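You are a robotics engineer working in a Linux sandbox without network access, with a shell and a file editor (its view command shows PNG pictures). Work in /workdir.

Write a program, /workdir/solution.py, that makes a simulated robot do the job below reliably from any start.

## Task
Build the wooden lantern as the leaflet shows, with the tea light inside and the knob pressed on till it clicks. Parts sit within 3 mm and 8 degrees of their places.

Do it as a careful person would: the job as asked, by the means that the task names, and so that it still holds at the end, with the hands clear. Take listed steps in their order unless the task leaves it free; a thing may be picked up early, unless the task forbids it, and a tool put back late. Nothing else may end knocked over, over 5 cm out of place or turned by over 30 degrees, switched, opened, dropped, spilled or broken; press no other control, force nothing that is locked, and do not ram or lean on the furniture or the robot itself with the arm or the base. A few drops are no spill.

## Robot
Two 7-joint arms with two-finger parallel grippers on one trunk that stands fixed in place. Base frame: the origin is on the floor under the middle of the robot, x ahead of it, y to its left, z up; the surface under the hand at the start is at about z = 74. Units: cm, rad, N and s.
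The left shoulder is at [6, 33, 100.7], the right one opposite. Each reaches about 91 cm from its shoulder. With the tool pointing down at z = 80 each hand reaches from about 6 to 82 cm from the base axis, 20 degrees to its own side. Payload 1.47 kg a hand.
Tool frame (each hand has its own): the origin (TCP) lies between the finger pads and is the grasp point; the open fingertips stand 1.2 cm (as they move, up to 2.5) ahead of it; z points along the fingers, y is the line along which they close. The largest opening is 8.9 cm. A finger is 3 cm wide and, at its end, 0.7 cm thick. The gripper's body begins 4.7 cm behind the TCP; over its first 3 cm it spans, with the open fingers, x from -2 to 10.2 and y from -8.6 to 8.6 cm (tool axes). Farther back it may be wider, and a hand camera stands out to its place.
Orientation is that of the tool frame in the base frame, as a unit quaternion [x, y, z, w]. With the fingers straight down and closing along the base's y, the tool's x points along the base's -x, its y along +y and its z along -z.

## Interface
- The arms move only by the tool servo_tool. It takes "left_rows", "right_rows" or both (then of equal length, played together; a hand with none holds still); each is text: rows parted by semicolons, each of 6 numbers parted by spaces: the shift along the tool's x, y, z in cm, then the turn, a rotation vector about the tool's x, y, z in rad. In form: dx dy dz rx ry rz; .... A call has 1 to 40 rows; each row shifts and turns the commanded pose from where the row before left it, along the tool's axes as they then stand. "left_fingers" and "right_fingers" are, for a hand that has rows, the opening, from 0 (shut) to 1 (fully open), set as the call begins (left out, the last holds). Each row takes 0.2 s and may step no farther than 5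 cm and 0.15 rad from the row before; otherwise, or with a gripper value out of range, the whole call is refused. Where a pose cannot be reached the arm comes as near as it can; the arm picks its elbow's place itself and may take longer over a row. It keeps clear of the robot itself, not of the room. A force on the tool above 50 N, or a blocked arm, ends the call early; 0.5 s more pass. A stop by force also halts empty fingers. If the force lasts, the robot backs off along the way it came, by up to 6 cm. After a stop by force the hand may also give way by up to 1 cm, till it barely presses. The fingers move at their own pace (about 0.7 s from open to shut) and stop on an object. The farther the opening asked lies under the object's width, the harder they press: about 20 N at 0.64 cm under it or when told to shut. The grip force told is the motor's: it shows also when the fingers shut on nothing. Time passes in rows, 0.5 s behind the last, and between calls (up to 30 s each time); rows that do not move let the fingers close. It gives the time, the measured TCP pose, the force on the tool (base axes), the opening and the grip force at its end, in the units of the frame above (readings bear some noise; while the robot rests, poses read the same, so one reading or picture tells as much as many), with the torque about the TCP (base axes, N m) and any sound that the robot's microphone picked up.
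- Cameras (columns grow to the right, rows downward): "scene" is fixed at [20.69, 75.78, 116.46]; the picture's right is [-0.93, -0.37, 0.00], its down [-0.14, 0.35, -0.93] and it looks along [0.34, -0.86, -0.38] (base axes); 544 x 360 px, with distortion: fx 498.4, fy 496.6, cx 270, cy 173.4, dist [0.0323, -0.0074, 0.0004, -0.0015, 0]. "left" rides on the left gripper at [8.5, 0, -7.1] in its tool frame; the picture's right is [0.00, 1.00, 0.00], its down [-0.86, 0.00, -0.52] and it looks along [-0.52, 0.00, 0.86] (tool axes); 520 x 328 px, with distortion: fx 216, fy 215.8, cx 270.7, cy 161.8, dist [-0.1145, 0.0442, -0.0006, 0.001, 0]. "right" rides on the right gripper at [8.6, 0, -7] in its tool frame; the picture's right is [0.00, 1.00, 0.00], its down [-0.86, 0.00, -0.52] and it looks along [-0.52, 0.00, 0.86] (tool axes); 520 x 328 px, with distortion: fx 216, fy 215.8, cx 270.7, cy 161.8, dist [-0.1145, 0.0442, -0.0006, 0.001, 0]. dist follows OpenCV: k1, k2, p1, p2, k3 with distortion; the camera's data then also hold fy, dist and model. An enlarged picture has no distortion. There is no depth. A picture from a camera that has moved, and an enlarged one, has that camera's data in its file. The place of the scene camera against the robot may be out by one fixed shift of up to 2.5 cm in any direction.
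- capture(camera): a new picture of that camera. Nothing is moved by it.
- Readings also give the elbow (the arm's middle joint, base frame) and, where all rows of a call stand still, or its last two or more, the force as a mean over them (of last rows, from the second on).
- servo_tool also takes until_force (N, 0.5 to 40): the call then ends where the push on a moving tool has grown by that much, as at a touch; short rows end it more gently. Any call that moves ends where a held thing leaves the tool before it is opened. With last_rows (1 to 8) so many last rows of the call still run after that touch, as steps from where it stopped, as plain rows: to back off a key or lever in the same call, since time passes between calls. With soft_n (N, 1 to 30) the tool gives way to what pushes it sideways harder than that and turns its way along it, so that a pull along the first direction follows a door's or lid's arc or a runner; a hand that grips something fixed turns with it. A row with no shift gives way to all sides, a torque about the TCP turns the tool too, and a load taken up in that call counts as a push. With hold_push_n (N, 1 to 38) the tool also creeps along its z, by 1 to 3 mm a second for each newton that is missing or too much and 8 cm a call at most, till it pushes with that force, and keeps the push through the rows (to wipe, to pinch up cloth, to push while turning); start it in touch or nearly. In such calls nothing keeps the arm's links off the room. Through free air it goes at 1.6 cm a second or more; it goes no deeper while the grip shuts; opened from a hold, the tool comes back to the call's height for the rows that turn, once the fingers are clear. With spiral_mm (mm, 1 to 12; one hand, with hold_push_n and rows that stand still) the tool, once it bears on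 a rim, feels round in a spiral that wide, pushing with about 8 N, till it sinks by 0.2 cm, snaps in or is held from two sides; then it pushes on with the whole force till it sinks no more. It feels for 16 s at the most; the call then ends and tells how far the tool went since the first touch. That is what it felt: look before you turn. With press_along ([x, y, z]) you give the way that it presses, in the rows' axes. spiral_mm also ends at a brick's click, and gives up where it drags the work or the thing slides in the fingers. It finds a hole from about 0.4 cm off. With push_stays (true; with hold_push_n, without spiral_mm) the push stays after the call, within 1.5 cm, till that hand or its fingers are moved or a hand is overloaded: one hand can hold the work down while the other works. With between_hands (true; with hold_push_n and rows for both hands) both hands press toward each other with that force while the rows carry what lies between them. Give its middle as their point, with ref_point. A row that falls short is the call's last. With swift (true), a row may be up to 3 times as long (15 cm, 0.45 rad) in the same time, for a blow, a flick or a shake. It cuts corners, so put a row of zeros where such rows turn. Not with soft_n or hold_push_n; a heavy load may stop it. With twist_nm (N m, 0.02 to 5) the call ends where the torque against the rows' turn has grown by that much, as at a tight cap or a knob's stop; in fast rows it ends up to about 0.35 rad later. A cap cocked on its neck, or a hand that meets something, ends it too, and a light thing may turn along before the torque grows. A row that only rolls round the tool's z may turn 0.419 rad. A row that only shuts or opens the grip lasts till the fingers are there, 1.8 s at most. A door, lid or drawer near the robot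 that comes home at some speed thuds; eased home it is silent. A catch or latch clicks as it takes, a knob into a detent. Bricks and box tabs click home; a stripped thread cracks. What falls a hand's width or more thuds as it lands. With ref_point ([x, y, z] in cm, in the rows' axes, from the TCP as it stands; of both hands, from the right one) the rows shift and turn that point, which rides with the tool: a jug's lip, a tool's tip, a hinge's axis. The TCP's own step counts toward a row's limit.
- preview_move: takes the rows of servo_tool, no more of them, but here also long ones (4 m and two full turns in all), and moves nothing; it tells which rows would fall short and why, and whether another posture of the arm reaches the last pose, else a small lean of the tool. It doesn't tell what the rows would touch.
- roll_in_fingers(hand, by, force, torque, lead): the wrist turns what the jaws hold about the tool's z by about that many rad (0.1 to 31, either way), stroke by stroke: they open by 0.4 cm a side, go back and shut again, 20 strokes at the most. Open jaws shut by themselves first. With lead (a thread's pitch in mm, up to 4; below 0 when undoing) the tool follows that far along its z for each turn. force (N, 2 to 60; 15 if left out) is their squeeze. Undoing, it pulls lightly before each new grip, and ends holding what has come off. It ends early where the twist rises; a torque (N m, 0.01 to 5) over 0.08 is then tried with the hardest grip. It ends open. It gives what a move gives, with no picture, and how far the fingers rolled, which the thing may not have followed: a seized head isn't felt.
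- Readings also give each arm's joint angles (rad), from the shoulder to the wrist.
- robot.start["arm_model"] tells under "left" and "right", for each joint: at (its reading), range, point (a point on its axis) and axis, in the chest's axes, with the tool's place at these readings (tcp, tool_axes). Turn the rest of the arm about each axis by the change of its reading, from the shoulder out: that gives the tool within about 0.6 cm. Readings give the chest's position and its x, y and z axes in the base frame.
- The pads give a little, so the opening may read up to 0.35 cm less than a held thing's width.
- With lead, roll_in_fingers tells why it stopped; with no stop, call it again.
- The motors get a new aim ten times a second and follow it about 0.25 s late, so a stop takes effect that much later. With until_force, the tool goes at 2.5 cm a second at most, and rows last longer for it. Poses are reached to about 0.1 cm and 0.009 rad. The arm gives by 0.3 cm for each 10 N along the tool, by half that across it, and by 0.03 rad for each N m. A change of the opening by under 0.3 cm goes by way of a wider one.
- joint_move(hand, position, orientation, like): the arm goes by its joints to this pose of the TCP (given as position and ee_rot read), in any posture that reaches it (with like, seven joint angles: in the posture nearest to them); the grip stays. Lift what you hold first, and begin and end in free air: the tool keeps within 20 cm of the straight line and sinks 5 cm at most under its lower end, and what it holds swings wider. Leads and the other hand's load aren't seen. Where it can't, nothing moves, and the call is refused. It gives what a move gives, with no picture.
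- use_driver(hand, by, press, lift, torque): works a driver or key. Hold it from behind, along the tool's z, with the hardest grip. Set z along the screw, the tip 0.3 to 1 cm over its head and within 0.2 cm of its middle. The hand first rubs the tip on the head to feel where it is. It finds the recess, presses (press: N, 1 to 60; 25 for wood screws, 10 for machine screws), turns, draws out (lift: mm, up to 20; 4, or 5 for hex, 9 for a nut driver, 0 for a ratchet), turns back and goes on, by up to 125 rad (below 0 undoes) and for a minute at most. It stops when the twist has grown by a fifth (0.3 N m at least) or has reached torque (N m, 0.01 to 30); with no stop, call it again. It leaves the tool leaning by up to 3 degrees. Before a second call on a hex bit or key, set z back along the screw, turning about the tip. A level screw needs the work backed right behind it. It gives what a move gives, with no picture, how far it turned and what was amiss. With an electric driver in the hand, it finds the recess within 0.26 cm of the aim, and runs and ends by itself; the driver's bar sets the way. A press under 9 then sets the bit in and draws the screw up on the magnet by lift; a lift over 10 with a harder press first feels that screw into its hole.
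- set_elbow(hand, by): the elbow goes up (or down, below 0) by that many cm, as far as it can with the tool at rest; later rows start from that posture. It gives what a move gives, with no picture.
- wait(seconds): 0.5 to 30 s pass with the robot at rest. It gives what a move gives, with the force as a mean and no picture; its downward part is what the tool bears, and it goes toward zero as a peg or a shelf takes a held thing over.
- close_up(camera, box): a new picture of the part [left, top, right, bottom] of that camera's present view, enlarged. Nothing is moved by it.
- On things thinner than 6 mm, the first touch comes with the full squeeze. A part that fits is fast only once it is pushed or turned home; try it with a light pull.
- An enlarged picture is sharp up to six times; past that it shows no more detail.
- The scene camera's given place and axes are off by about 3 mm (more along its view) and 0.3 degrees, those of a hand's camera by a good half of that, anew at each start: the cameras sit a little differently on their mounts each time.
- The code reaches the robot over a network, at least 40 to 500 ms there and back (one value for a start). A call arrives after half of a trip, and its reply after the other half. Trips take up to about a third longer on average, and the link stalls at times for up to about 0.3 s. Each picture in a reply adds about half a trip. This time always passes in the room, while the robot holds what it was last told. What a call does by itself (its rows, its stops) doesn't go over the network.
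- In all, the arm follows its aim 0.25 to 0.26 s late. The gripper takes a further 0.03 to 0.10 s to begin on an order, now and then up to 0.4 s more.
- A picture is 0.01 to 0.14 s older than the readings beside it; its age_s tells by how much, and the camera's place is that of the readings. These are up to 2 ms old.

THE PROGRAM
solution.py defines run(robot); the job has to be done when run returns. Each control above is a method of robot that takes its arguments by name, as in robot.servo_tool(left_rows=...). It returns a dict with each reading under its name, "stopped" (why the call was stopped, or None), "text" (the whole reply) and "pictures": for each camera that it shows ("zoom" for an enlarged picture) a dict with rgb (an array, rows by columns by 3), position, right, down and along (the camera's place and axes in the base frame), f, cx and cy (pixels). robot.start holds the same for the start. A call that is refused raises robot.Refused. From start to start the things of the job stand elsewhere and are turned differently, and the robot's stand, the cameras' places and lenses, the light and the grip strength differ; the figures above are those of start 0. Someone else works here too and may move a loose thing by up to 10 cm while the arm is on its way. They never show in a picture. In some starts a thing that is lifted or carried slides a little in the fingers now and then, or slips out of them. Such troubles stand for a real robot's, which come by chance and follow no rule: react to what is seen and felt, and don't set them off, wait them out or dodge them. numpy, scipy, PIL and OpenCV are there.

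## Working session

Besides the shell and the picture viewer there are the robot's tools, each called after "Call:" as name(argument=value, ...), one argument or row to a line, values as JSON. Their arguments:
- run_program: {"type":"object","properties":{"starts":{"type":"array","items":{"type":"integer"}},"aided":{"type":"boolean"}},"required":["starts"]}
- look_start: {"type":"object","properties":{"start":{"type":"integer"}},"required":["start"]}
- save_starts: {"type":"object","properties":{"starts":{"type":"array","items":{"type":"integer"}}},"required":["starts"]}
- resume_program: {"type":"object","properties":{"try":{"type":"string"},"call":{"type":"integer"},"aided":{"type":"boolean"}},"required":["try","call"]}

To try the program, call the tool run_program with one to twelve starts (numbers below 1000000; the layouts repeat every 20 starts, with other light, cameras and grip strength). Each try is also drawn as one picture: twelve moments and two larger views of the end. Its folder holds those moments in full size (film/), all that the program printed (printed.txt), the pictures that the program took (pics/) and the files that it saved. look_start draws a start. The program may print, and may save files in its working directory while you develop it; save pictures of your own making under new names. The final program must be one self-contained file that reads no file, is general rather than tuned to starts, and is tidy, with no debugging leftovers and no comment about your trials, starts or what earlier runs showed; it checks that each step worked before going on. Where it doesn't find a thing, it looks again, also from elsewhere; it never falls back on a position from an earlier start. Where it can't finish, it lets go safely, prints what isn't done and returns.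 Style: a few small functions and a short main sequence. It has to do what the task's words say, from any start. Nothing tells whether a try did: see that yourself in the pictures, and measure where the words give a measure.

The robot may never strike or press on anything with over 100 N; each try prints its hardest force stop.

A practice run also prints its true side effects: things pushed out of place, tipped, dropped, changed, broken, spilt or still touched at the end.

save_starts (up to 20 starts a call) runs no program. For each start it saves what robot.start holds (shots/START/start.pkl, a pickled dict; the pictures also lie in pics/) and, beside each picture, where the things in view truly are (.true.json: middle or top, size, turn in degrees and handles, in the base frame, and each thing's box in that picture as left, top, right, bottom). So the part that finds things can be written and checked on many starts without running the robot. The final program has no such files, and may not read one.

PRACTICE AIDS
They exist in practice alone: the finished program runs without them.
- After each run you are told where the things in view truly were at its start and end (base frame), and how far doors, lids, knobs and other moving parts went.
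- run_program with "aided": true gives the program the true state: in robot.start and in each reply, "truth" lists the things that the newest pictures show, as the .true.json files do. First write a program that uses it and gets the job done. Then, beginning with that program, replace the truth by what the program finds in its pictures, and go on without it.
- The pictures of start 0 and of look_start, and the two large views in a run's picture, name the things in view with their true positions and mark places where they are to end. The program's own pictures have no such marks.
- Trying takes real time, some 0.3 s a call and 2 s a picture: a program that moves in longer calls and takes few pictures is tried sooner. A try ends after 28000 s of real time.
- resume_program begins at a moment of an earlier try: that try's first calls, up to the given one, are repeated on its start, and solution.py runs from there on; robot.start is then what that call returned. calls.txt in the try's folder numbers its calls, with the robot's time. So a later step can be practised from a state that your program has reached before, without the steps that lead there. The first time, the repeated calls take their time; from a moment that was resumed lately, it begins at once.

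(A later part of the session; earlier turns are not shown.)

```bash
cd /workdir; cat src/1_geo.py src/2_vision.py
```

```text
"""Builds the wooden lantern: base, tea light, posts, panels, frame, roof, knob.

Every part has a model made of coloured convex solids. The models are fitted to the colour
edges in the hand cameras' pictures, and they serve to choose grasps that touch nothing else.
Poses are 4 x 4 matrices in the base frame, lengths are in cm.
"""
import collections
import contextlib
import functools
import itertools

import cv2
import numpy as np
from numpy.linalg import inv, norm
from scipy.ndimage import gaussian_filter1d, map_coordinates
from scipy.optimize import least_squares, linprog
from scipy.spatial import ConvexHull
from scipy.spatial.transform import Rotation

RANDOM = np.random.default_rng(0)


class Trouble(Exception):
    """A step did not work out."""


class Stuck(Trouble):
    """A part cannot be found or is hard to reach, and asking again at once will hardly change that."""


# ---------------------------------------------------------------- poses

def pose(shift=(0, 0, 0), turn=(0, 0, 0)):
    T = np.eye(4)
    T[:3, :3] = Rotation.from_rotvec(turn).as_matrix()
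    T[:3, 3] = shift
    return T


def screw(T):
    """Shift and rotation vector of a pose."""
    return np.r_[T[:3, 3], Rotation.from_matrix(T[:3, :3]).as_rotvec()]


def spin(degrees, axis=2):
    return pose(turn=np.radians(degrees) * np.eye(3)[axis])


def shifted(T, shift):
    return T + np.outer(np.append(shift, 0), (0, 0, 0, 1))


def raised(T, height):
    return shifted(T, (0, 0, height))


def apply(T, points):
    return np.asarray(points, float) @ T[:3, :3].T + T[:3, 3]


def pointing_down(at, yaw=0, lean=0):
    """Tool pose; with lean above 0 the fingers point away from the camera's side."""
    return pose(at) @ spin(yaw) @ spin(180 - lean, 1)


def yaw_of(T):
    return np.degrees(np.arctan2(T[1, 0], T[0, 0]))


def heading(T):
    """Split a tool pose into a yaw and the tilt that follows it."""
    x, y, z, w = Rotation.from_matrix((T @ spin(180, 1))[:3, :3]).as_quat()
    yaw = np.degrees(2 * np.arctan2(z, w))
    return yaw, screw(T @ spin(180, 1) @ spin(-yaw))[3:]


# ---------------------------------------------------------------- shapes

class Solid:
    """A convex body of one colour."""

    def __init__(self, colour, points, planes=None):
        self.colour, self.points = colour, np.array(points, float)
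        if planes is None:
            planes = np.unique(ConvexHull(self.points).equations.round(5), axis=0)
        self.planes, self.low, self.high = planes, self.points.min(axis=0), self.points.max(axis=0)

    def moved(self, T):
        normals = self.planes[:, :3] @ T[:3, :3].T
        return Solid(self.colour, apply(T, self.points), np.c_[normals, self.planes[:, 3] - normals @ T[:3, 3]])

    def distance(self, points):
        return (points @ self.planes[:, :3].T + self.planes[:, 3]).max(axis=-1)

    def hit(self, eye, rays, margin=0):
        """How far along each ray the body, grown by the margin, is met; infinite where it is missed."""
        slope = rays @ self.planes[:, :3].T + 1e-12
        reach = (margin - eye @ self.planes[:, :3].T - self.planes[:, 3]) / slope
        enter = np.where(slope < 0, reach, 0).max(axis=1)
        leave = np.where(slope > 0, reach, np.inf).min(axis=1)
        return np.where(enter < leave, enter, np.inf)


def box(colour, xs, ys, zs):
    return Solid(colour, list(itertools.product(xs, ys, zs)))


def square(colour, levels, at=(0, 0)):
    """Square body from (half width, height) pairs."""
    return Solid(colour, [(at[0] + i * r, at[1] + j * r, z) for r, z in levels for i, j in CORNERS])


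def turned(colour, levels):
    """Round body from (radius, height) pairs."""
    angles = np.radians(np.arange(0, 360, 15))
    return Solid(colour, [(r * np.cos(a), r * np.sin(a), z) for r, z in levels for a in angles])


CORNERS = [(1, 1), (1, -1), (-1, -1), (-1, 1)]
PITCH = 4.2
BASE_TOP, RECESS, POST, FRAME, TENON = 1.8, 0.6, 10.45, 1.2, 1.1
EAVE, BLOCK = 0.75, 5.2
HOLES = [(i * PITCH, j * PITCH) for i, j in CORNERS]

SHAPES = {
    'base': [square('blue', [(5.7, 0), (5.8, 0.12), (5.8, 1.72), (5.72, BASE_TOP)]),
             turned('wood', [(1.99, BASE_TOP), (1.99, BASE_TOP + 0.002)])]
    + [square('wood', [(0.52, BASE_TOP), (0.52, BASE_TOP + 0.002)], at) for at in HOLES],
    'tea light': [turned('white', [(1.82, 0), (1.9, 0.08), (1.9, 1.82), (1.82, 1.9)]),
                  turned('wood', [(0.3, 1.9), (0.48, 2.5), (0.06, 3.9)])],
    'post': [square('white', [(0.32, 0), (0.32, POST)], (0.58 * i, 0.58 * j)) for i, j in CORNERS]
    + [square('white', [(0.5, 0), (0.5, POST - 0.002)]),
       square('wood', [(0.35, -TENON), (0.5, 0.15 - TENON), (0.5, 0)]),
       square('wood', [(0.5, POST), (0.5, POST + TENON - 0.15), (0.35, POST + TENON)])],
    'panel': [Solid('pink', [(i * x, j * 0.2, z) for x, z in [(3.4, 0), (3.65, 0.25), (3.65, 10.35)]
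                             for i, j in CORNERS])],
    'frame': [square('white', [(5.7, 0), (5.8, 0.12), (5.8, 1.08), (5.7, FRAME)])]
    + [square('wood', [(r, -0.002), (r, FRAME + 0.002)], at) for r, at in [(2.8, (0, 0))] + [(0.55, at) for at in HOLES]],
    'roof': [square('blue', [(5.3, EAVE), (5.3, 1.15), (1.65, 3.65)]),
             square('blue', [(1.5, 3.65), (1.5, BLOCK)]),
             square('wood', [(2.6, 0), (2.75, 0.15), (2.75, EAVE)]),
             turned('wood', [(0.4, BLOCK), (0.4, 6.05), (0.27, 6.2)])],
    'knob': [turned('red', [(0.9, 0.3), (1.24, 0.95), (1.24, 1.85), (0.95, 2.35), (0.35, 2.6)]),
             turned('red', [(0.9, 0), (0.9, 0.3)])],
}
HEART = [(0, 3.6), (1.9, 5.6), (2.15, 6.5), (1.8, 7.1), (1.1, 7.3)]
ROUND, REVERSIBLE = ('tea light', 'knob'), ('post', 'frame')
CUTOUTS = {'panel': Solid('', [(i * x, j, z) for x, z in HEART for i, j in CORNERS]),
           'frame': square('', [(2.8, -1), (2.8, 2)])}
COLOURS = {'blue': (-0.22, 0.33, 0.22), 'white': (0.02, -0.04, 0.16), 'pink': (0.46, 0.06, 0.22),
           'red': (1.15, 0.13, 0.42), 'wood': (0.22, -0.34, 0.19)}


class Part:
    def __init__(self, kind, where, shape=None):
        self.kind, self.pose, self.shape = kind, where, list(shape or SHAPES[kind])
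        self.centre = (np.min([s.low for s in self.shape], 0) + np.max([s.high for s in self.shape], 0)) / 2
        self.doubted_at, self.put_off, self.moves, self.failures = np.zeros(3), 0, 0, []

    def solids(self, where=None):
        return [s.moved(self.pose if where is None else where) for s in self.shape]

    def points(self, where=None):
        return apply(self.pose if where is None else where, np.concatenate([s.points for s in self.shape]))

    def middle(self, where=None):
        return apply(self.pose if where is None else where, self.centre)

    def tipped(self, turn):
        """That turn, made about the part's middle."""
        return pose(self.centre) @ turn @ pose(-self.centre)


def fingertip(opening):
    """How far the fingertips stand ahead of the TCP; they swing on links of 5.5 cm."""
    return np.sqrt(5.5 ** 2 - (opening / 2 - 0.9) ** 2) - 3.0


@functools.cache
def gripper(opening):
    """The hand in its tool frame: pads, fingers, links, palm, body, camera and the block on its back."""
    tip, y = fingertip(opening), opening / 2
    finger = [box('dark', (-1.55, 1.55), (y, y + 0.72), (tip - 4.6, tip)),
              box('dark', (-1.0, 1.0), (y, y + 1.45), (tip - 4.6, tip - 0.8)),
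              Solid('dark', [(x, b, z) for x in (-1.7, 1.7) for b, z in
                             [(y, tip - 3.9), (y + 1.9, tip - 3.9), (y + 4.2, -4.7), (y + 4.2, -8), (1, -8)]])]
    return (finger + [s.moved(spin(180)) for s in finger]
            + [box('dark', (-2, 2), (-3.2, 3.2), (-7.7, -4.6)), box('dark', (-3.8, 3.8), (-5.2, 5.2), (-29.5, -7.7)),
               box('dark', (6.3, 10.4), (-2.5, 2.5), (-11, -4.7)), box('dark', (-6.3, -3), (-1.7, 1.7), (-11.7, -8))])


def skin(solids, spacing=0.4):
    """Points along the solids' edges and across their faces."""
    pairs = [pair for s in solids for pair in itertools.combinations(s.points, 2)]
    points = np.concatenate([np.linspace(a, b, int(norm(b - a) / min(2.25 * spacing, 0.9)) + 2) for a, b in pairs])
    return points[np.unique(np.round(points / spacing), axis=0, return_index=True)[1]]


@functools.cache
def hand_skin(opening):
    solids = gripper(opening)
    return np.r_[skin(solids[0:2] + solids[3:5]), skin([solids[2]] + solids[5:], 1.5)]


def within(obstacles, low, high):
    return [s for s in obstacles if (s.high > low).all() and (s.low < high).all()]


def distances(points, obstacles):
    """Distance from each point to the obstacles, up to 3 cm."""
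    least = np.full(len(points), 3.0)
    for s in within(obstacles, points.min(axis=0) - 3, points.max(axis=0) + 3):
        near = ((points > s.low - 3) & (points < s.high + 3)).all(axis=1)
        least[near] = np.minimum(least[near], s.distance(points[near]))
    return least


def headroom(points, obstacles, margin):
    """How far the points have to rise to pass over the obstacles by the margin."""
    near = within(obstacles, points.min(axis=0) - margin, points.max(axis=0) + (margin, margin, 100))
    return max([100 - s.hit(points + (0, 0, 100), np.array([0, 0, -1]), margin).min() for s in near] + [0])


# ---------------------------------------------------------------- seeing

FINE, WIDE = (0.7, 0.3, 0.12), (1.2, 0.6, 0.3, 0.12)


class View:
    """One picture of a hand camera."""

    def __init__(self, arm, picture):
        self.arm, self.picture, self.rgb = arm, picture, picture['rgb'].astype(np.float32)
        self.given = np.eye(4)
        self.given[:3] = np.c_[picture['right'], picture['down'], picture['along'], picture['position']]
        self.f, self.fy = picture['f'], picture.get('fy', picture['f'])
        self.distortion = np.array(picture.get('dist', np.zeros(5)), float)
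        self.hand = [s.moved(arm.pose) for s in gripper(arm.opening)[:6]]
        self.masks = {}

    @property
    def camera(self):
        return self.given @ self.arm.mount_error

    def project(self, points):
        x, y, z = np.moveaxis(apply(inv(self.camera), points), -1, 0)
        x, y = x / np.maximum(z, 0.5), y / np.maximum(z, 0.5)
        k1, k2, p1, p2, k3 = self.distortion
        r2 = np.minimum(x * x + y * y, 3.0)
        gain = 1 + r2 * (k1 + r2 * (k2 + r2 * k3))
        u = x * gain + 2 * p1 * x * y + p2 * (r2 + 2 * x * x)
        v = y * gain + 2 * p2 * x * y + p1 * (r2 + 2 * y * y)
        return np.stack([self.f * u + self.picture['cx'], self.fy * v + self.picture['cy']], -1)

    def rays(self, pixels):
        lens = np.array([[self.f, 0, self.picture['cx']], [0, self.fy, self.picture['cy']], [0, 0, 1]])
        flat = cv2.undistortPoints(np.float32(pixels).reshape(-1, 1, 2), lens, self.distortion)[:, 0]
        rays = np.c_[flat, np.ones(len(flat))] @ self.camera[:3, :3].T
        return rays / norm(rays, axis=1, keepdims=True)

    def covers(self, pixels, margin=0):
        return ((pixels > margin) & (pixels < np.array(self.rgb.shape[1::-1]) - 1 - margin)).all(axis=-1)

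    def mask(self, colour):
        """How much each pixel has that colour, from 0 to 1."""
        if colour not in self.masks:
            r, g, b = np.moveaxis(cv2.GaussianBlur(self.rgb, (0, 0), 0.7) + 2, -1, 0)
            red, blue, spread = COLOURS[colour]
            off = np.hypot(np.log(r / g) - red, np.log(b / g) - blue) / spread
            lit = np.clip((np.maximum(r, b) - (55 if colour == 'white' else 22)) / 15, 0, 1)
            self.masks[colour] = np.clip(2.5 - 2 * off, 0, 1) * lit
        return self.masks[colour]


def sample(image, pixels):
    return map_coordinates(image, [pixels[..., 1], pixels[..., 0]], order=1, mode='nearest')


def outline(view, solids, others):
    """Points on the colour edges of the solids that the view should show.

    Gives the points, their outward normals in the picture and the colours inside and outside.
    """
    points, normals, owners = [], [], []
    for index, solid in enumerate(solids):
        pixels = view.project(solid.points)
        ring = cv2.convexHull(pixels.astype(np.float32), returnPoints=False)[:, 0]
        sides = pixels[np.roll(ring, -1)] - pixels[ring]
        lengths = norm(sides, axis=1) + 1e-9
        ends = np.cumsum(lengths)
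        along = np.arange(1.5, ends[-1], np.clip(ends[-1] / 120, 3, 9))
        side = np.searchsorted(ends, along)
        share = ((ends[side] - along) / lengths[side])[:, None]
        points.append(solid.points[ring[side]] * share + solid.points[np.roll(ring, -1)[side]] * (1 - share))
        normals.append(sides[side, ::-1] * (1, -1) / lengths[side, None])
        owners.append(np.full(len(side), index))
    points, normals, owners = (np.concatenate(a) for a in (points, normals, owners))
    everything = solids + others + view.hand
    eye, rays = view.camera[:3, 3], points - view.camera[:3, 3]
    pixel = normals @ view.camera[:3, :2].T * (rays @ view.camera[:3, 2])[:, None] / view.f
    colours = np.array([s.colour for s in everything] + [''])
    first = []
    for step in (-0.7, 1.0, 3.0):
        depths = [s.hit(eye, rays + step * pixel) for s in everything] + [np.full(len(rays), 1e6)]
        first.append(np.argmin(depths, axis=0))
    inner, outer, beyond = (colours[i] for i in first)
    keep = ((first[0] == owners) & (outer != inner) & (outer == beyond) & (outer != 'dark')
            & ((inner != 'wood') | (outer != '')) & view.covers(view.project(points), 4))
    return points[keep], normals[keep], inner[keep], outer[keep]


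def find_edges(view, solids, others, span):
    """Search up to span cm across the expected edges. Gives points, normals, found pixels and hits."""
    points, normals, inner, outer = outline(view, solids, others)
    expected = view.project(points)
    if not len(points):
        return points, normals, expected, np.zeros(0, bool)
    limit = max(2.5, span * view.f / np.median(norm(points - view.camera[:3, 3], axis=1)))
    steps = np.arange(-limit - 3, limit + 3, 0.5)
    lines = expected[:, None] + normals[:, None] * steps[:, None]
    profile = np.zeros(lines.shape[:2])
    for colour in (set(inner) | set(outer)) - {'', 'wood'}:
        profile += sample(view.mask(colour), lines) * (1.0 * (inner == colour) - (outer == colour))[:, None]
    drop = -gaussian_filter1d(profile, 2.5, axis=1, order=1) * 6.3
    best = (drop * (1 - 0.5 * (steps / limit) ** 2) * (abs(steps) <= limit)).argmax(axis=1)
    found = expected + normals * steps[best, None]
    across = np.arange(-2.5, 2.6, 0.5)
    for _ in range(2):
        lines = found[:, None] + normals[:, None] * across[:, None]
        shades = np.stack([sample(view.rgb[..., c], lines) for c in range(3)], -1)
        contrast = shades[:, :2].mean(axis=1) - shades[:, -2:].mean(axis=1)
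        slope = np.maximum(-(np.diff(shades, axis=1) * contrast[:, None]).sum(axis=2), 1e-6) ** 2
        found = found + normals * (slope @ (across[1:] - 0.25) / slope.sum(axis=1))[:, None]
    return points, normals, found, (drop[np.arange(len(best)), best] > 0.35) & view.covers(found, 2)


def misfit(view, edges, change=np.eye(4)):
    """Pixels by which the found edges lie off the model after that change of its pose."""
    points, normals, found, hits = edges
    return ((view.project(apply(change, points[hits])) - found[hits]) * normals[hits]).sum(axis=1)


def agreement(views, solids, others):
    """Share of the expected edge points that the pictures bear out; the worst picture counts for half."""
    edges = [find_edges(view, solids, others, 0.1) for view in views]
    good = np.array([(abs(misfit(view, e)) < 1.0 + view.f / 800).sum() for view, e in zip(views, edges)])
    expected = np.array([len(e[0]) for e in edges])
    overall = good.sum() / max(expected.sum(), 15)
    return (overall + (good / np.maximum(expected, 1)).min(where=expected >= 15, initial=overall)) / 2


def fit(views, part, guess, slack, others, axes=None, spans=FINE):
    """Fit a part's pose to the views. Gives the pose and its agreement with them.

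    Slack is how far the guess may be off, along and about the axes (if none: level ones through the part).
    """
    axes, change = pose(part.middle(guess)) if axes is None else axes, np.zeros(6)

    def changed(x):
        return axes @ pose(x[:3], x[3:]) @ inv(axes) @ guess

    for span in spans:
        where = changed(change)
        edges = [find_edges(view, part.solids(where), others, span) for view in views]

        def residuals(x):
            moved = changed(x) @ inv(where)
            off = np.concatenate([misfit(view, e, moved) for view, e in zip(views, edges)]) / max(0.5, 4 * span)
            return np.r_[np.sign(off) * np.sqrt(np.log1p(off ** 2)), 2 * x / slack]

        change = least_squares(residuals, change, x_scale=np.array(slack), max_nfev=15).x
    return changed(change), agreement(views, part.solids(changed(change)), others)


def best_fit(views, part, guesses, slack, others):
    return max((fit(views, part, T, slack, others, spans=WIDE) for T in guesses), key=lambda found: found[1])


def calibrate(arm, views, base, others):
    """Find the error of the camera's mount, and the base's pose, from several views of the base."""
    x = np.zeros(12)
    for span in (1.2, 0.6, 0.25, 0.12, 0.1):
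        where = base.pose @ pose(x[6:9], x[9:])
        arm.mount_error = pose(x[:3], x[3:6])
        edges = [find_edges(view, base.solids(where), others, span) for view in views]

        def residuals(x):
            arm.mount_error = pose(x[:3], x[3:6])
            moved = base.pose @ pose(x[6:9], x[9:]) @ inv(where)
            off = np.concatenate([misfit(view, e, moved) for view, e in zip(views, edges)]) / max(0.5, 6 * span)
            return np.r_[np.sign(off) * np.sqrt(np.log1p(off ** 2)), x[:3] / 0.1, x[3:6] / 0.001]

        x = least_squares(residuals, x, x_scale=np.tile([1, 1, 1, 0.03, 0.03, 0.03], 2), max_nfev=20).x
    arm.mount_error, where = pose(x[:3], x[3:6]), base.pose @ pose(x[6:9], x[9:])
    return where, agreement(views, base.solids(where), others)


CELL = 0.2
GRID = np.stack(np.meshgrid(np.arange(10, 100, CELL), np.arange(-75, 65, CELL), indexing='ij'), -1)


def colour_map(views, colour, heights):
    """Top view: the share of the pictures that show the colour at each place and those heights."""
    total, count = 0, 0.3
    for view, height in itertools.product(views, heights):
        pixels = view.project(np.dstack([GRID, np.full(GRID.shape[:2], height)])).astype(np.float32)
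        clear = cv2.erode((view.rgb.max(axis=2) > 52).astype(np.float32), np.ones((3, 3)))
        clear[int(0.9 * len(clear)):] = 0
        total += cv2.remap(view.mask(colour) * clear, pixels, None, cv2.INTER_LINEAR)
        count += cv2.remap(clear, pixels, None, cv2.INTER_LINEAR)
    return total / count


def cells(points):
    """Outline of the points in sixteenths of a map's cells."""
    return cv2.convexHull(np.int32(points[:, ::-1] / CELL * 16))


def footprint(solids):
    """Two averaging kernels: the solids' painted top view, and the rim around it."""
    half = int(max(abs(s.points[:, :2]).max() for s in solids) / CELL) + 8
    inside = np.zeros((2 * half + 1, 2 * half + 1), np.uint8)
    for s in sorted(solids, key=lambda s: s.points[:, 2].max()):
        painted = s.colour != 'wood' or np.ptp(s.points[:, 2]) > 0.1
        cv2.fillConvexPoly(inside, cells(s.points[:, :2] + half * CELL), int(painted), shift=4)
    away = cv2.distanceTransform(1 - inside, cv2.DIST_L2, 5) * CELL
    rim = (away > 0.3) & (away < 1.3)
    return np.float32(inside / inside.sum()), np.float32(rim / rim.sum())


def spot(views, solids, heights, yaws, taken=()):
    """The likeliest place of an upright shape in the pictures, as a pose on the floor, or None."""
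    own = colour_map(views, solids[0].colour, heights)
    rim_value = 0.4 * colour_map(views, 'wood', heights) - 0.6 * own
    scores = []
    for yaw in yaws:
        inside, rim = footprint([s.moved(spin(yaw)) for s in solids])
        scores.append(cv2.filter2D(own, -1, inside) + cv2.filter2D(rim_value, -1, rim))
    best = np.max(scores, axis=0)
    for solid in taken:
        best[cv2.fillConvexPoly(np.zeros(best.shape), cells(solid.points[:, :2] - GRID[0, 0]), 1, shift=4) > 0] = -1
    cell = np.unravel_index(best.argmax(), best.shape)
    return pose(np.r_[GRID[cell], 0]) @ spin(yaws[np.argmax(scores, axis=0)[cell]]) if best[cell] > 0.3 else None


class Clues:
    """What some pictures say about where a stray part may lie among the known things."""

    def __init__(self, views, part, others):
        self.views, self.part, self.maps = views, part, []
        colour = part.shape[0].colour
        for view in views:
            rows, columns = view.rgb.shape[:2]
            rays, eye = view.rays(np.dstack(np.meshgrid(range(1, columns, 3), range(1, rows, 3)))), view.camera[:3, 3]
            depth = np.min([s.hit(eye, rays) for s in others + view.hand], axis=0).clip(0, 500)
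            alike = np.min([s.hit(eye, rays, 0.25) if s.colour == colour else depth + 9 for s in others], axis=0)
            depth, explained = (cv2.resize(np.float32(a).reshape((rows + 1) // 3, -1), (columns, rows), interpolation=0)
                                for a in (depth, alike < depth + 0.5))
            self.maps.append((np.minimum(2 * view.mask(colour) - 1, 1 - explained), depth))

    def backing(self, points):
        """From -1 to 1: how far the pictures show the part's colour at the points; 0 where they are hidden."""
        total = 0
        for view, (colour, depth) in zip(self.views, self.maps):
            pixels = view.project(points)
            covered = view.covers(pixels)
            u, v = np.moveaxis(np.int32(pixels * covered[..., None] + 0.5), -1, 0)
            total += colour[v, u] * covered * (norm(points - view.camera[:3, 3], axis=-1) < depth[v, u] + 0.4)
        return total / len(self.views)

    def probes(self, count):
        """Points in and around the part, weighted by whether they should show its colour."""
        painted = [s for s in self.part.shape if s.colour == self.part.shape[0].colour]
        corners = np.concatenate([s.points for s in painted])
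        grown = np.minimum(np.ptp(corners, axis=0), 1.2)
        points = RANDOM.uniform(corners.min(axis=0) - grown, corners.max(axis=0) + grown, (30 * count, 3))
        away = distances(points, painted)
        inside, outside = points[away < 0][:2 * count], points[away > 0.4][:count]
        signs = np.sign(CUTOUTS[self.part.kind].distance(inside)) if self.part.kind in CUTOUTS else np.ones(len(inside))
        return np.r_[inside, outside], np.r_[signs / len(inside), np.full(count, -0.5 / count)]

    def rate(self, poses):
        points, weights = self.probes(400)
        return np.array([self.backing(apply(T, points)) @ weights for T in poses])

    def tumble(self, places, axes):
        """Let copies of the part tumble about the axes, from those places toward the poses that are backed best."""
        points, weights = self.probes(35)
        places = places[np.argsort(-self.backing(places))[:240]]
        turns = Rotation.from_rotvec(RANDOM.uniform(-np.pi, np.pi, places.shape) * axes).as_matrix()
        for scale in np.geomspace(1, 0.08, 16):
            sizes = scale * np.linspace(0, 1, 14)[:, None, None] * RANDOM.normal(size=(2, 14, len(places), 3))
            places = places + 2 * sizes[0]
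            turns = Rotation.from_rotvec(0.7 * sizes[1].reshape(-1, 3) * axes).as_matrix().reshape(14, -1, 3, 3) @ turns
            scores = self.backing((points - self.part.centre) @ turns.swapaxes(2, 3) + places[:, :, None]) @ weights
            kept = np.argsort(-scores.max(axis=0))[:int(0.85 * scores.shape[1])]
            places, turns = (a[scores.argmax(axis=0)[kept], kept] for a in (places, turns))
        return [pose(at, Rotation.from_matrix(R).as_rotvec()) @ pose(-self.part.centre) for at, R in zip(places, turns)]
```

```bash
cd /workdir; cat src/3_arm.py src/4_bench.py
```

```text
# ---------------------------------------------------------------- moving

OPEN, UPPER_ARM, FOREARM = 8.9, 29.8, 35.1
CAMERA = pose((8.5, 0, -7.1)) @ spin(-31.2, 1) @ spin(90)
WRIST_BALL = 7.5 * Rotation.create_group('I').apply((0, 0.6, 0.8))
Posture = collections.namedtuple('Posture', 'wrist length bearing twist bend roll')


class Arm:
    """One arm with its hand and camera.

    It keeps track of the commanded pose (aim), of the part in its fingers (load) and of that part's pose there (held).
    """

    def __init__(self, robot, side):
        self.robot, self.side, self.reading = robot, side, robot.start
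        self.sign = 1 if side == 'left' else -1
        self.shoulder = np.add(robot.start['chest position'], robot.start['arm_model'][side]['point'][1])
        self.rest = pointing_down((34, 40 * self.sign, 110), 150 * self.sign)
        self.aim, self.mount_error, self.heard = self.pose, np.eye(4), ''
        self.load, self.held, self.width = None, None, None

    def read(self, name):
        return np.array(self.reading[f'{self.side}_{name}'])

    @property
    def pose(self):
        return pose(self.read('position'), Rotation.from_quat(self.read('ee_rot')).as_rotvec())

    @property
    def opening(self):
        return float(self.read('gripper_width'))

    def posture(self, T):
        """The wrist's place and the joints' rough angles (degrees) for a tool pose, with the elbow up."""
        fingers, neck = T[:3, 2], T[:3, 3] - 24.7 * T[:3, 2] - self.shoulder
        wrist = neck
        for _ in range(3):
            length, bearing = norm(wrist), np.arctan2(wrist[1], wrist[0])
            fold = np.arccos(min((FOREARM ** 2 + length ** 2 - UPPER_ARM ** 2) / (2 * FOREARM * length), 1))
            pitch = np.arcsin(wrist[2] / length) - fold - 0.22
            c, s, cp, sp = np.cos(bearing), np.sin(bearing), np.cos(pitch), np.sin(pitch)
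            ahead, aside, up = np.array([(c * cp, s * cp, sp), (-s, c, 0), (-c * sp, -s * sp, cp)])
            twist = np.arctan(-(fingers @ aside) * (fingers @ up) / ((fingers @ up) ** 2 + 0.05))
            x, y = (np.cos(twist) * aside + np.sin(twist) * up) @ T[:3, :2]
            roll = np.arctan2(x, -y)
            wrist = neck - 7.6 * T[:3, :2] @ (np.cos(roll), np.sin(roll))
        bend = np.arctan2(np.copysign(np.hypot(fingers @ up, fingers @ aside), -fingers @ up), fingers @ ahead)
        twist = np.arctan2(abs(fingers @ aside), abs(fingers @ up) + 0.3)
        return Posture(wrist + self.shoulder, norm(wrist), *np.degrees((bearing, twist, bend, roll)))

    def strain(self, T):
        """Cost of a pose: 0 where it is easy, above 10 where the arm can hardly take it."""
        p = self.posture(T)
        excess = (p.length - 61.5, 24 - p.length, -self.sign * p.bearing - 50, p.twist - 45, 12 - p.bend, abs(p.roll) - 138)
        return np.maximum(excess, 0) ** 2 @ (2, 0.33, 0.2, 0.03, 0.1, 0.025)

    def within_reach(self, T):
        inward = np.r_[self.shoulder[:2] - T[:2, 3], 0]
        for _ in range(60):
            if self.posture(T).length < 63.8:
                break
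            T = shifted(T, 0.5 * inward / norm(inward))
        return T

    def body(self, T, opening=OPEN):
        """Points on the hand and the wrist at a tool pose."""
        return np.r_[apply(T, hand_skin(opening)), self.posture(T).wrist + WRIST_BALL]

    def winding(self, T):
        """Yaw of the tool, counted so that turning between two poses never passes the last joint's end stop."""
        p = self.posture(T)
        middle = 180 + p.bearing + (self.sign * np.degrees(self.read('joint angles')[6]) if T is self.aim else p.roll)
        return middle + (heading(T)[0] - middle + 180) % 360 - 180

    def call(self, control, **arguments):
        """Make a call that moves the arm. Tells why it was stopped, and notices when the load is lost."""
        self.reading = control(**arguments)
        self.heard += str(self.reading.get('heard') or '')
        if self.load:
            self.load.pose = self.pose @ self.held
            if self.opening < max(0.4 * self.width, self.width - 0.8):
                kind, self.load, self.aim = self.load.kind, None, self.pose
                raise Trouble(f'the {kind} slipped out of the fingers')
        return self.reading['stopped']

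    def play(self, poses, opening=None, **options):
        """Pass through the poses, one row each. Tells whether the move was stopped."""
        for start in range(0, len(poses), 40):
            chain = [self.aim] + poses[start:start + 40]
            rows = [screw(inv(a) @ b) for a, b in zip(chain, chain[1:])]
            options[self.side + '_rows'] = ';'.join(' '.join(f'{v:.5f}' for v in row) for row in rows)
            if opening is not None:
                options[self.side + '_fingers'] = opening / OPEN
            stopped, self.aim = self.call(self.robot.servo_tool, **options), chain[-1]
            if stopped:
                line = [a @ pose(k * r[:3], k * r[3:]) for a, r in zip(chain, rows) for k in np.linspace(0, 1, 9)]
                nearest = min(line, key=lambda T: norm(T[:3, 3] - self.pose[:3, 3]))
                self.aim = nearest if "row's line" in stopped else self.pose
                return True
        return False

    def line(self, goal, step, start=None):
        """Poses on the straight way to the goal."""
        start = self.aim if start is None else start
        way = screw(inv(start) @ goal)
        count = int(max(norm(way[:3]) / step, norm(way[3:]) / 0.13)) + 1
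        return [start @ pose(way[:3] * k, way[3:] * k) for k in np.arange(1, count + 1) / count]

    def move(self, goal, step=3.0, opening=None, **options):
        return self.play(self.line(goal, step), opening, **options)

    def grip(self, opening):
        self.play([self.aim], opening)

    def trim(self, share):
        """In free air, draw the believed aim toward the measured pose."""
        off = share * screw(inv(self.aim) @ self.pose)
        self.aim = self.aim @ pose(off[:3], off[3:])

    def glide(self, poses, opening=None, **options):
        """Move through free air."""
        if self.play(poses, opening, **options):
            raise Trouble(f'the {self.side} arm was stopped on its way: ' + self.reading['stopped'])

    def lags(self):
        off = screw(inv(self.aim) @ self.pose)
        return norm(off[:3]) > 0.9 or norm(off[3:]) > 0.05

    def swing(self, goal):
        """Go to a pose high above the bench by the joints, and end with the elbow up."""
        p = self.posture(goal)
        like = np.radians([-self.sign * p.bearing, 0, 0, 100, 0, p.bend, self.sign * p.roll])
        try:
            stopped = self.call(self.robot.joint_move, hand=self.side, position=goal[:3, 3].tolist(),
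                                orientation=Rotation.from_matrix(goal[:3, :3]).as_quat().tolist(), like=like.tolist())
        except self.robot.Refused:
            return False
        self.aim = self.pose
        return not stopped

    def rise(self, level):
        if self.aim[2, 3] < level:
            self.glide(self.line(self.within_reach(raised(self.aim, level - self.aim[2, 3])), 3.0))

    def route(self, goal, obstacles):
        """Waypoints from above the aim to above the goal, just high enough for the hand and its load."""
        ends = np.array([np.r_[T[:3, 3], self.winding(T), heading(T)[1]] for T in (self.aim, goal)])
        count = int(abs((ends[1] - ends[0]) / (3, 3, 3, 7, 0.1, 0.1, 0.1)).max()) + 2
        way = [pose(x[:3], x[4:]) @ pointing_down((0, 0, 0), x[3]) for x in np.linspace(*ends, count)]
        load = skin(self.load.solids(self.held), 1.0) if self.load else np.zeros((0, 3))
        heights = [T[2, 3] + headroom(np.r_[self.body(T), apply(T, load)], obstacles, 2.5 if self.load else 3.5)
                   for T in map(self.within_reach, way)]
        return [self.within_reach(raised(T, min(max(heights[:i + 2]), max(heights[max(i - 1, 0):])) - T[2, 3]))
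                for i, T in enumerate(way)]

    def cross(self, goal, obstacles, opening):
        """Follow the route. Where the wrist turns over on it, go back the same way, as nothing else undoes that."""
        poses, pace = [self.aim], 2.5 if self.load else 4.5
        for waypoint in self.route(goal, obstacles):
            poses += self.line(waypoint, pace, poses[-1])
        self.glide(poses[1:], opening)
        if abs(self.read('joint angles')[4]) > 2.3:
            self.glide(poses[-2::-1])
            raise Trouble(f'the {self.side} wrist cannot turn that way')

    def travel(self, goal, obstacles, opening=None):
        """Rise, cross over the obstacles while turning, and come down gently on the goal."""
        self.cross(goal, obstacles, opening)
        if abs(self.read('joint angles')[2]) > 1.1 or self.lags():
            self.rise(112 if self.load else 106)
            self.swing(self.aim)
            self.cross(goal, obstacles, opening)
        if norm(goal - self.aim) > 0.01 and not self.lags():
            self.glide(self.line(goal, 0.5), until_force=8)
        if self.lags():
            self.aim = self.pose
            raise Trouble(f'the {self.side} arm does not get to where it should')
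        self.trim(0.3)

    def settle(self, goal, point, tolerance):
        """Nudge the tool until a point that rides on it is at its place for the goal. Tells whether it touched."""
        for attempt in range(10):
            nudge = 0.03 * (attempt > 0) * np.array([np.cos(2.4 * attempt), np.sin(2.4 * attempt), 0])
            if self.move(shifted(goal, nudge), 0.4, until_force=6) or norm(self.read('wrist_force')) > 4:
                return True
            self.trim(0.3)
            if (abs(apply(self.pose, point) - apply(goal, point)) < tolerance).all():
                break
        return False

    def view(self, points=None):
        """A picture; where points are given, one enlarged to just hold them."""
        if points is None:
            return View(self, self.robot.capture(camera=self.side)['pictures'][self.side])
        whole = View(self, self.robot.start['pictures'][self.side])
        whole.given = self.pose @ CAMERA
        pixels, size = whole.project(points), np.array(whole.rgb.shape[1::-1])
        low, high = np.clip([pixels.min(axis=0) - 10, pixels.max(axis=0) + 10], 0, size)
        half = size / 2 * np.clip(((high - low) / size).max(), 1 / 6, 1)
        middle = np.clip((low + high) / 2, half, size - half)
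        frame = [int(v) for v in np.r_[middle - half, middle + half]]
        return View(self, self.robot.close_up(camera=self.side, box=frame)['pictures']['zoom'])


def looking_at(point, distance, yaw, tilt, aside=0):
    """Tool pose whose camera sees the point from that far, tilted from the vertical and turned aside."""
    tool = pointing_down((0, 0, 0), yaw, tilt - 31.2)
    sight = apply(tool @ CAMERA @ spin(aside, 1), (0, 0, distance))
    return pose(np.asarray(point) - sight) @ tool


def look(arm, point, distance, obstacles, yaw, tilt, aside=0):
    """Bring the open hand to a clear, easy pose near the wished one, from which it sees the point."""
    choices = []
    for turn, lean, back in itertools.product(range(-180, 180, 20), (0, 12, -12, 24, -24, -40, -55), (0, 5, 10)):
        T = looking_at(point, distance + back, yaw + turn, tilt + lean, aside)
        choices.append((abs(turn) / 25 + abs(lean) / 8 + back / 3 + 2 * arm.strain(T), T))
    best, lowest = None, np.inf
    for cost, T in sorted(choices, key=lambda choice: choice[0]):
        if cost < lowest:
            cost += 10 * (3 - distances(arm.body(T), obstacles).min())
            best, lowest = (T, cost) if cost < lowest else (best, lowest)
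    arm.travel(best, obstacles, OPEN)


def park(arm, obstacles):
    if norm(arm.aim[:3, 3] - arm.rest[:3, 3]) > 2:
        arm.rise(105)
        if not arm.swing(arm.rest):
            arm.travel(arm.rest, obstacles)


# ---------------------------------------------------------------- finding things

TABLE, BOARD, RACK = 74.0, 0.9, 1.2
SURVEY = {'right': [(60, -38), (45, -12)], 'left': [(65, 2), (48, 27)]}
MAP_LEVELS = {'base': [1.8], 'roof': [1.2], 'frame': [1.0], 'tea light': [1.4], 'knob': [1.0],
              'post': [3.0, 6.0, 9.0, 11.3], 'panel': [10.2]}
RACKED = {'post': [pose((x, 0, RACK)) for x in (-7.5, -2.5, 2.5, 7.5)],
          'panel': [pose((x, 0, 0)) @ spin(90) for x in (-6, -2, 2, 6)]}
RACKS = {'post': box('wood', (-9.5, 9.5), (-1.8, 1.8), (0, RACK)),
         'panel': box('wood', (-7.6, 7.6), (-4.9, 4.9), (0, 1.4))}
LEAFLET = Solid('white', [(x, y, z) for y in (-21, 21) for x, z in ((0, 0), (13.4, 26.5), (19.3, 0))])
ROUGH = (0.8, 0.8, 0.5, 0.15, 0.15, 0.15)
ASLANT = (1.5, 1.5, 0.03, 0.002, 0.002, 0.1)
FLAT = (0.3, 0.3, 0.015, 0.002, 0.002, 0.04)
LOOKALIKES = {'base': [spin(90), spin(180), spin(270)], 'post': [spin(30), spin(60)], 'panel': [spin(180, 1)],
              'tea light': [pose((0, 0, -2)) @ spin(180, 1)],
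              'knob': [spin(180, 1)] + [spin(a) @ spin(b, 1) for a in range(0, 360, 60) for b in (45, 90, 135)]}
NEARBY = np.array([pose((x, y, 0)) @ spin(yaw) for x in (0, -2, 2) for y in (0, -2, 2) for yaw in (0, -18, 18)])


class Bench:
    """The two arms, and what is known of the things before them."""

    def __init__(self, robot):
        self.robot, self.arms = robot, [Arm(robot, 'right'), Arm(robot, 'left')]
        self.fixtures = [box('', (15, 120), (-80, 80), (TABLE - 9, TABLE))]
        self.arm, self.parts, self.lantern, self.board = self.arms[0], [], None, None
        self.built, self.upset = {}, False
        self.standpoints = itertools.cycle([(0, 0), (3, -6), (-3, 6)])

    def around(self, *but):
        return self.fixtures + [s for part in self.parts if part not in but for s in part.solids()]

    def fasten(self, part, seat):
        """Count the part as a piece of the lantern."""
        self.parts.remove(part)
        self.built[part] = seat
        self.lantern.shape += part.solids(seat)

    def loosen(self, part):
        """Count a piece of the lantern as a part of its own again. Gives its seat."""
        seat = self.built.pop(part)
        part.pose, part.put_off = self.lantern.pose @ seat, 0
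        self.parts.append(part)
        self.lantern.shape = SHAPES['base'] + [s for piece, T in self.built.items() for s in piece.solids(T)]
        return seat

    def on_lantern(self, part):
        """Whether a loose part lies on the base or reaches over it."""
        if part is self.lantern:
            return False
        return abs(apply(inv(self.lantern.pose) @ part.pose, skin(part.shape, 1.0))[:, :2]).max(axis=1).min() < 5.6

    def use(self, arm):
        """Get the other arm out of this one's way."""
        park(self.arms[1 - self.arms.index(arm)], self.around())
        self.arm = arm
        return arm

    def arm_for(self, point):
        """Choose the arm that is to look at a place."""
        def bother(arm):
            x, y, _ = point - arm.shoulder
            across = -arm.sign * np.degrees(np.arctan2(y, x))
            return max(abs(np.hypot(x, y) - 43) - 13, 0) + max(across - 40, 0) / 2 + 4 * (arm is not self.arm)

        return self.use(min(self.arms, key=bother))

    def survey(self):
        """Pictures of the whole bench from above, each time from somewhere else."""
        views, (ahead, aside) = [], next(self.standpoints)
        for arm in self.arms:
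            for x, y in SURVEY[self.use(arm).side]:
                arm.travel(looking_at((x + ahead, y + aside, TABLE), 43, 180, 8), self.around(), OPEN)
                views.append(arm.view())
        return views


def find_first(views, name, shape, yaws, taken=()):
    """The likeliest pose of an upright shape on the board."""
    where = spot(views, shape, TABLE + BOARD + np.array(MAP_LEVELS[name]), yaws, taken)
    if where is None:
        raise Trouble(f'no {name} is to be seen')
    return raised(where, TABLE + BOARD)


def find_rack(bench, views, kind):
    """Enter a rack and its four parts. Gives the rack's pose."""
    shape = [s.moved(T) for T in RACKED[kind] for s in SHAPES[kind]]
    rack = Part('rack', find_first(views, kind, shape, range(-45, 50, 5)), shape + [RACKS[kind]])
    where = fit(views, rack, rack.pose, FLAT, [])[0]
    bench.parts += [Part(kind, where @ T) for T in RACKED[kind]]
    bench.fixtures.append(RACKS[kind].moved(where))
    return where


def find_leaflet(bench, views):
    """Enter the leaflet, which the hands must not knock over."""
    foot = spot(views, [box('white', (0, 2), (-21, 21), (0, 1))], [TABLE + 1], range(-25, 30, 5))
    if foot is not None:
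        leaflet = Part('leaflet', raised(foot, TABLE), [LEAFLET])
        where, _ = best_fit(views, leaflet, [leaflet.pose @ pose((0, y, 0)) for y in range(-12, 13, 2)], ASLANT, [])
        bench.fixtures.append(LEAFLET.moved(where @ pose((-0.3, 0, 0))))


def map_bench(bench):
    """Take a survey, and enter all parts, the board and the leaflet roughly."""
    views, bench.parts, bench.fixtures = bench.survey(), [], bench.fixtures[:1]
    find_rack(bench, views, 'panel')
    bench.board = find_rack(bench, views, 'post') @ pose((-4, -29.5, 0))
    bench.fixtures.append(box('', (-15, 15), (-36, 36), (-BOARD, 0)).moved(bench.board))
    find_leaflet(bench, views)
    for kind in ('base', 'roof', 'frame', 'tea light', 'knob'):
        yaws = range(0, 5 if kind in ROUND else 90, 5)
        bench.parts.append(Part(kind, find_first(views, kind, SHAPES[kind], yaws, bench.around()[len(bench.fixtures):])))
    bench.lantern = next(part for part in bench.parts if part.kind == 'base')


def calibrate_on_base(bench, arm):
    base, views = bench.lantern, []
    for yaw, tilt, aside in ((90, 40, 0), (130, 5, 28), (180, 40, 0), (230, 5, -28), (270, 35, 0), (180, 0, 0)):
        look(arm, apply(base.pose, (0, 0, BASE_TOP)), 25, bench.around(), yaw * arm.sign, tilt, aside)
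        views.append(arm.view(base.points()))
    where, score = calibrate(arm, views, base, bench.around(base))
    if score < 0.55:
        arm.mount_error = np.eye(4)
        raise Trouble('the base was not where the survey showed it')
    base.pose, bench.board[2, 3] = where, where[2, 3]


def prepare(bench):
    """Learn where things lie, and how the cameras sit on the hands."""
    for _ in range(4):
        try:
            map_bench(bench)
            for arm in reversed(bench.arms):
                calibrate_on_base(bench, bench.use(arm))
            return
        except (Trouble, bench.robot.Refused) as trouble:
            print('Looking again:', trouble)
    raise Trouble('the kit could not be made out')


def framing(part, margin=1.0):
    """Points that a picture of the part should hold."""
    points = part.points()
    return list(itertools.product(*zip(points.min(axis=0) - margin, points.max(axis=0) + margin)))


def lookalikes(part, where):
    """The pose, and others in which the part has nearly the same outline."""
    return [where] + [where @ part.tipped(turn) for turn in LOOKALIKES.get(part.kind, [])]


def settled(part, fixtures):
    """The pose in which the part rests on the fixtures, if that is close to the pose that it seems to have."""
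    points, middle, limits = apply(part.pose, skin(part.shape, 0.15)), part.middle(), np.array((0.5, 0.14, 0.14))
    rises = np.array([100 - s.hit(points + (0, 0, 100), np.array([0, 0, -1])) for s in fixtures])
    rise = rises.max(axis=0, where=rises < 0.7, initial=-9)
    x, y, _ = (points - middle).T
    lowest = linprog((1, 0, 0), -np.c_[np.ones(len(x)), y, -x], -rise, bounds=np.c_[-limits, limits])
    if not lowest.success or (abs(lowest.x) > 0.99 * limits).any():
        return part.pose
    return raised(pose(middle, (*lowest.x[1:], 0)) @ pose(-middle) @ part.pose, lowest.x[0])


def refit_lantern(bench, views, or_base=False):
    """Fit the lantern, flat on the board and near its last pose. Tells whether it fits, as a whole or by its base."""
    lantern, others = bench.lantern, bench.around(bench.lantern)
    guesses = pose((*lantern.pose[:2, 3], bench.board[2, 3])) @ spin(yaw_of(lantern.pose)) @ NEARBY
    where, score = best_fit(views, lantern, guesses[:1], ASLANT, others)
    if score < 0.75:
        where, score = best_fit(views, lantern, guesses, ASLANT, others)
    if score < 0.6 and or_base:
        pieces = lantern.solids(where)[len(SHAPES['base']):]
        where, score = best_fit(views, Part('base', where), guesses, ASLANT, others + pieces)
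    lantern.pose = where if score > 0.5 else lantern.pose
    return score > 0.5


def examine(bench, part):
    """Fit the part's pose to two close pictures. Tells whether the part is there."""
    views, point = [], np.append(part.middle()[:2], (part.middle()[2] + part.points()[:, 2].max()) / 2)
    arm = bench.arm_for(point)
    for yaw, tilt in ((90 * arm.sign, 35), (180, 15)):
        look(arm, point, 22, bench.around(), yaw, tilt)
        views.append(arm.view(framing(part)))
    if part is bench.lantern:
        return refit_lantern(bench, views, or_base=True)
    guesses = lookalikes(part, part.pose) if part.kind == 'knob' else [part.pose]
    where, score = best_fit(views, part, guesses, ROUGH, bench.around(part))
    if score < 0.6:
        return False
    part.pose = where
    if bench.on_lantern(part):
        where, score = fit(views, bench.lantern, bench.lantern.pose, FLAT, bench.around(bench.lantern))
        bench.lantern.pose = where if score > 0.6 else bench.lantern.pose
    else:
        part.pose = settled(part, bench.fixtures)
    if part.kind in ROUND:
        part.pose = part.pose @ spin(np.degrees(np.arctan2(part.pose[2, 1], part.pose[2, 0])))
    return True


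def identify(views, part, others, near):
    """The pose, in any attitude, that best explains what the pictures show of the part near a place."""
    clues, guesses = Clues(views, part, others), []
    places = RANDOM.uniform((-17, -17, TABLE), (17, 17, TABLE + 20), (150000, 3)) + np.append(near[:2], 0)
    for axes, count in [((0, 0, 1), 2)] + [((1, 1, 1), 6)] * (part.kind != 'base'):
        distinct = []
        for T in clues.tumble(places, axes):
            if all(norm(part.middle(T) - part.middle(U)) + 3 * norm((T - U)[:3, 2]) > 1.5 for U in distinct):
                distinct.append(T)
        guesses += distinct[:count]
    spans = WIDE if part.kind in ('base', 'frame', 'roof') else FINE
    poses, scores = zip(*[fit(views, part, T, ROUGH, others, spans=spans) for G in guesses for T in lookalikes(part, G)])
    merits = np.add(scores, 2 * clues.rate(poses)) + [0.05 * T[2, 2] for T in poses]
    return poses[merits.argmax()], scores[merits.argmax()]


def search(bench, part, near):
    """Look for the part from all around a place. Tells whether it was found."""
    arm, others, views = bench.arm_for(near), bench.around(part), []
    for yaw, tilt in ((70, 35), (140, 20), (220, 20), (290, 35)):
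        look(arm, (*near[:2], TABLE + 3), 32, others, yaw * arm.sign, tilt)
        views.append(arm.view())
    where, score = identify(views, part, others, near)
    if score > 0.4:
        part.pose = where
    return score > 0.4 and examine(bench, part)


def stray_places(bench, part):
    """Places on the whole bench that show the part's colour with no known thing to account for it."""
    clues, grid, places = Clues(bench.survey(), part, bench.around(part)), GRID[::2, ::2], []
    layers = [clues.backing(np.dstack([grid, np.full(grid.shape[:2], TABLE + z)])) for z in (0.3, 1.2, 2.5, 5)]
    strength = cv2.GaussianBlur(np.max(layers, axis=0), (0, 0), 1.2)
    for _ in range(4):
        nearness = strength - norm(grid - part.middle()[:2], axis=2) / 100
        cell = np.unravel_index(np.where(strength > 0.2, nearness, -9).argmax(), strength.shape)
        if strength[cell] > 0.2:
            places.append(np.append(grid[cell], TABLE))
            strength[norm(grid - grid[cell], axis=2) < 12] = 0
    return places


def locate(bench, part):
    """Measure where the part is; if it is not where it should be, search near there and then everywhere."""
    last = part.pose
    if examine(bench, part) or search(bench, part, part.middle()):
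        return
    part.pose = last
    if not any(search(bench, part, place) for place in stray_places(bench, part)):
        part.pose = last
        raise Stuck(f'the {part.kind} is not to be found')
```

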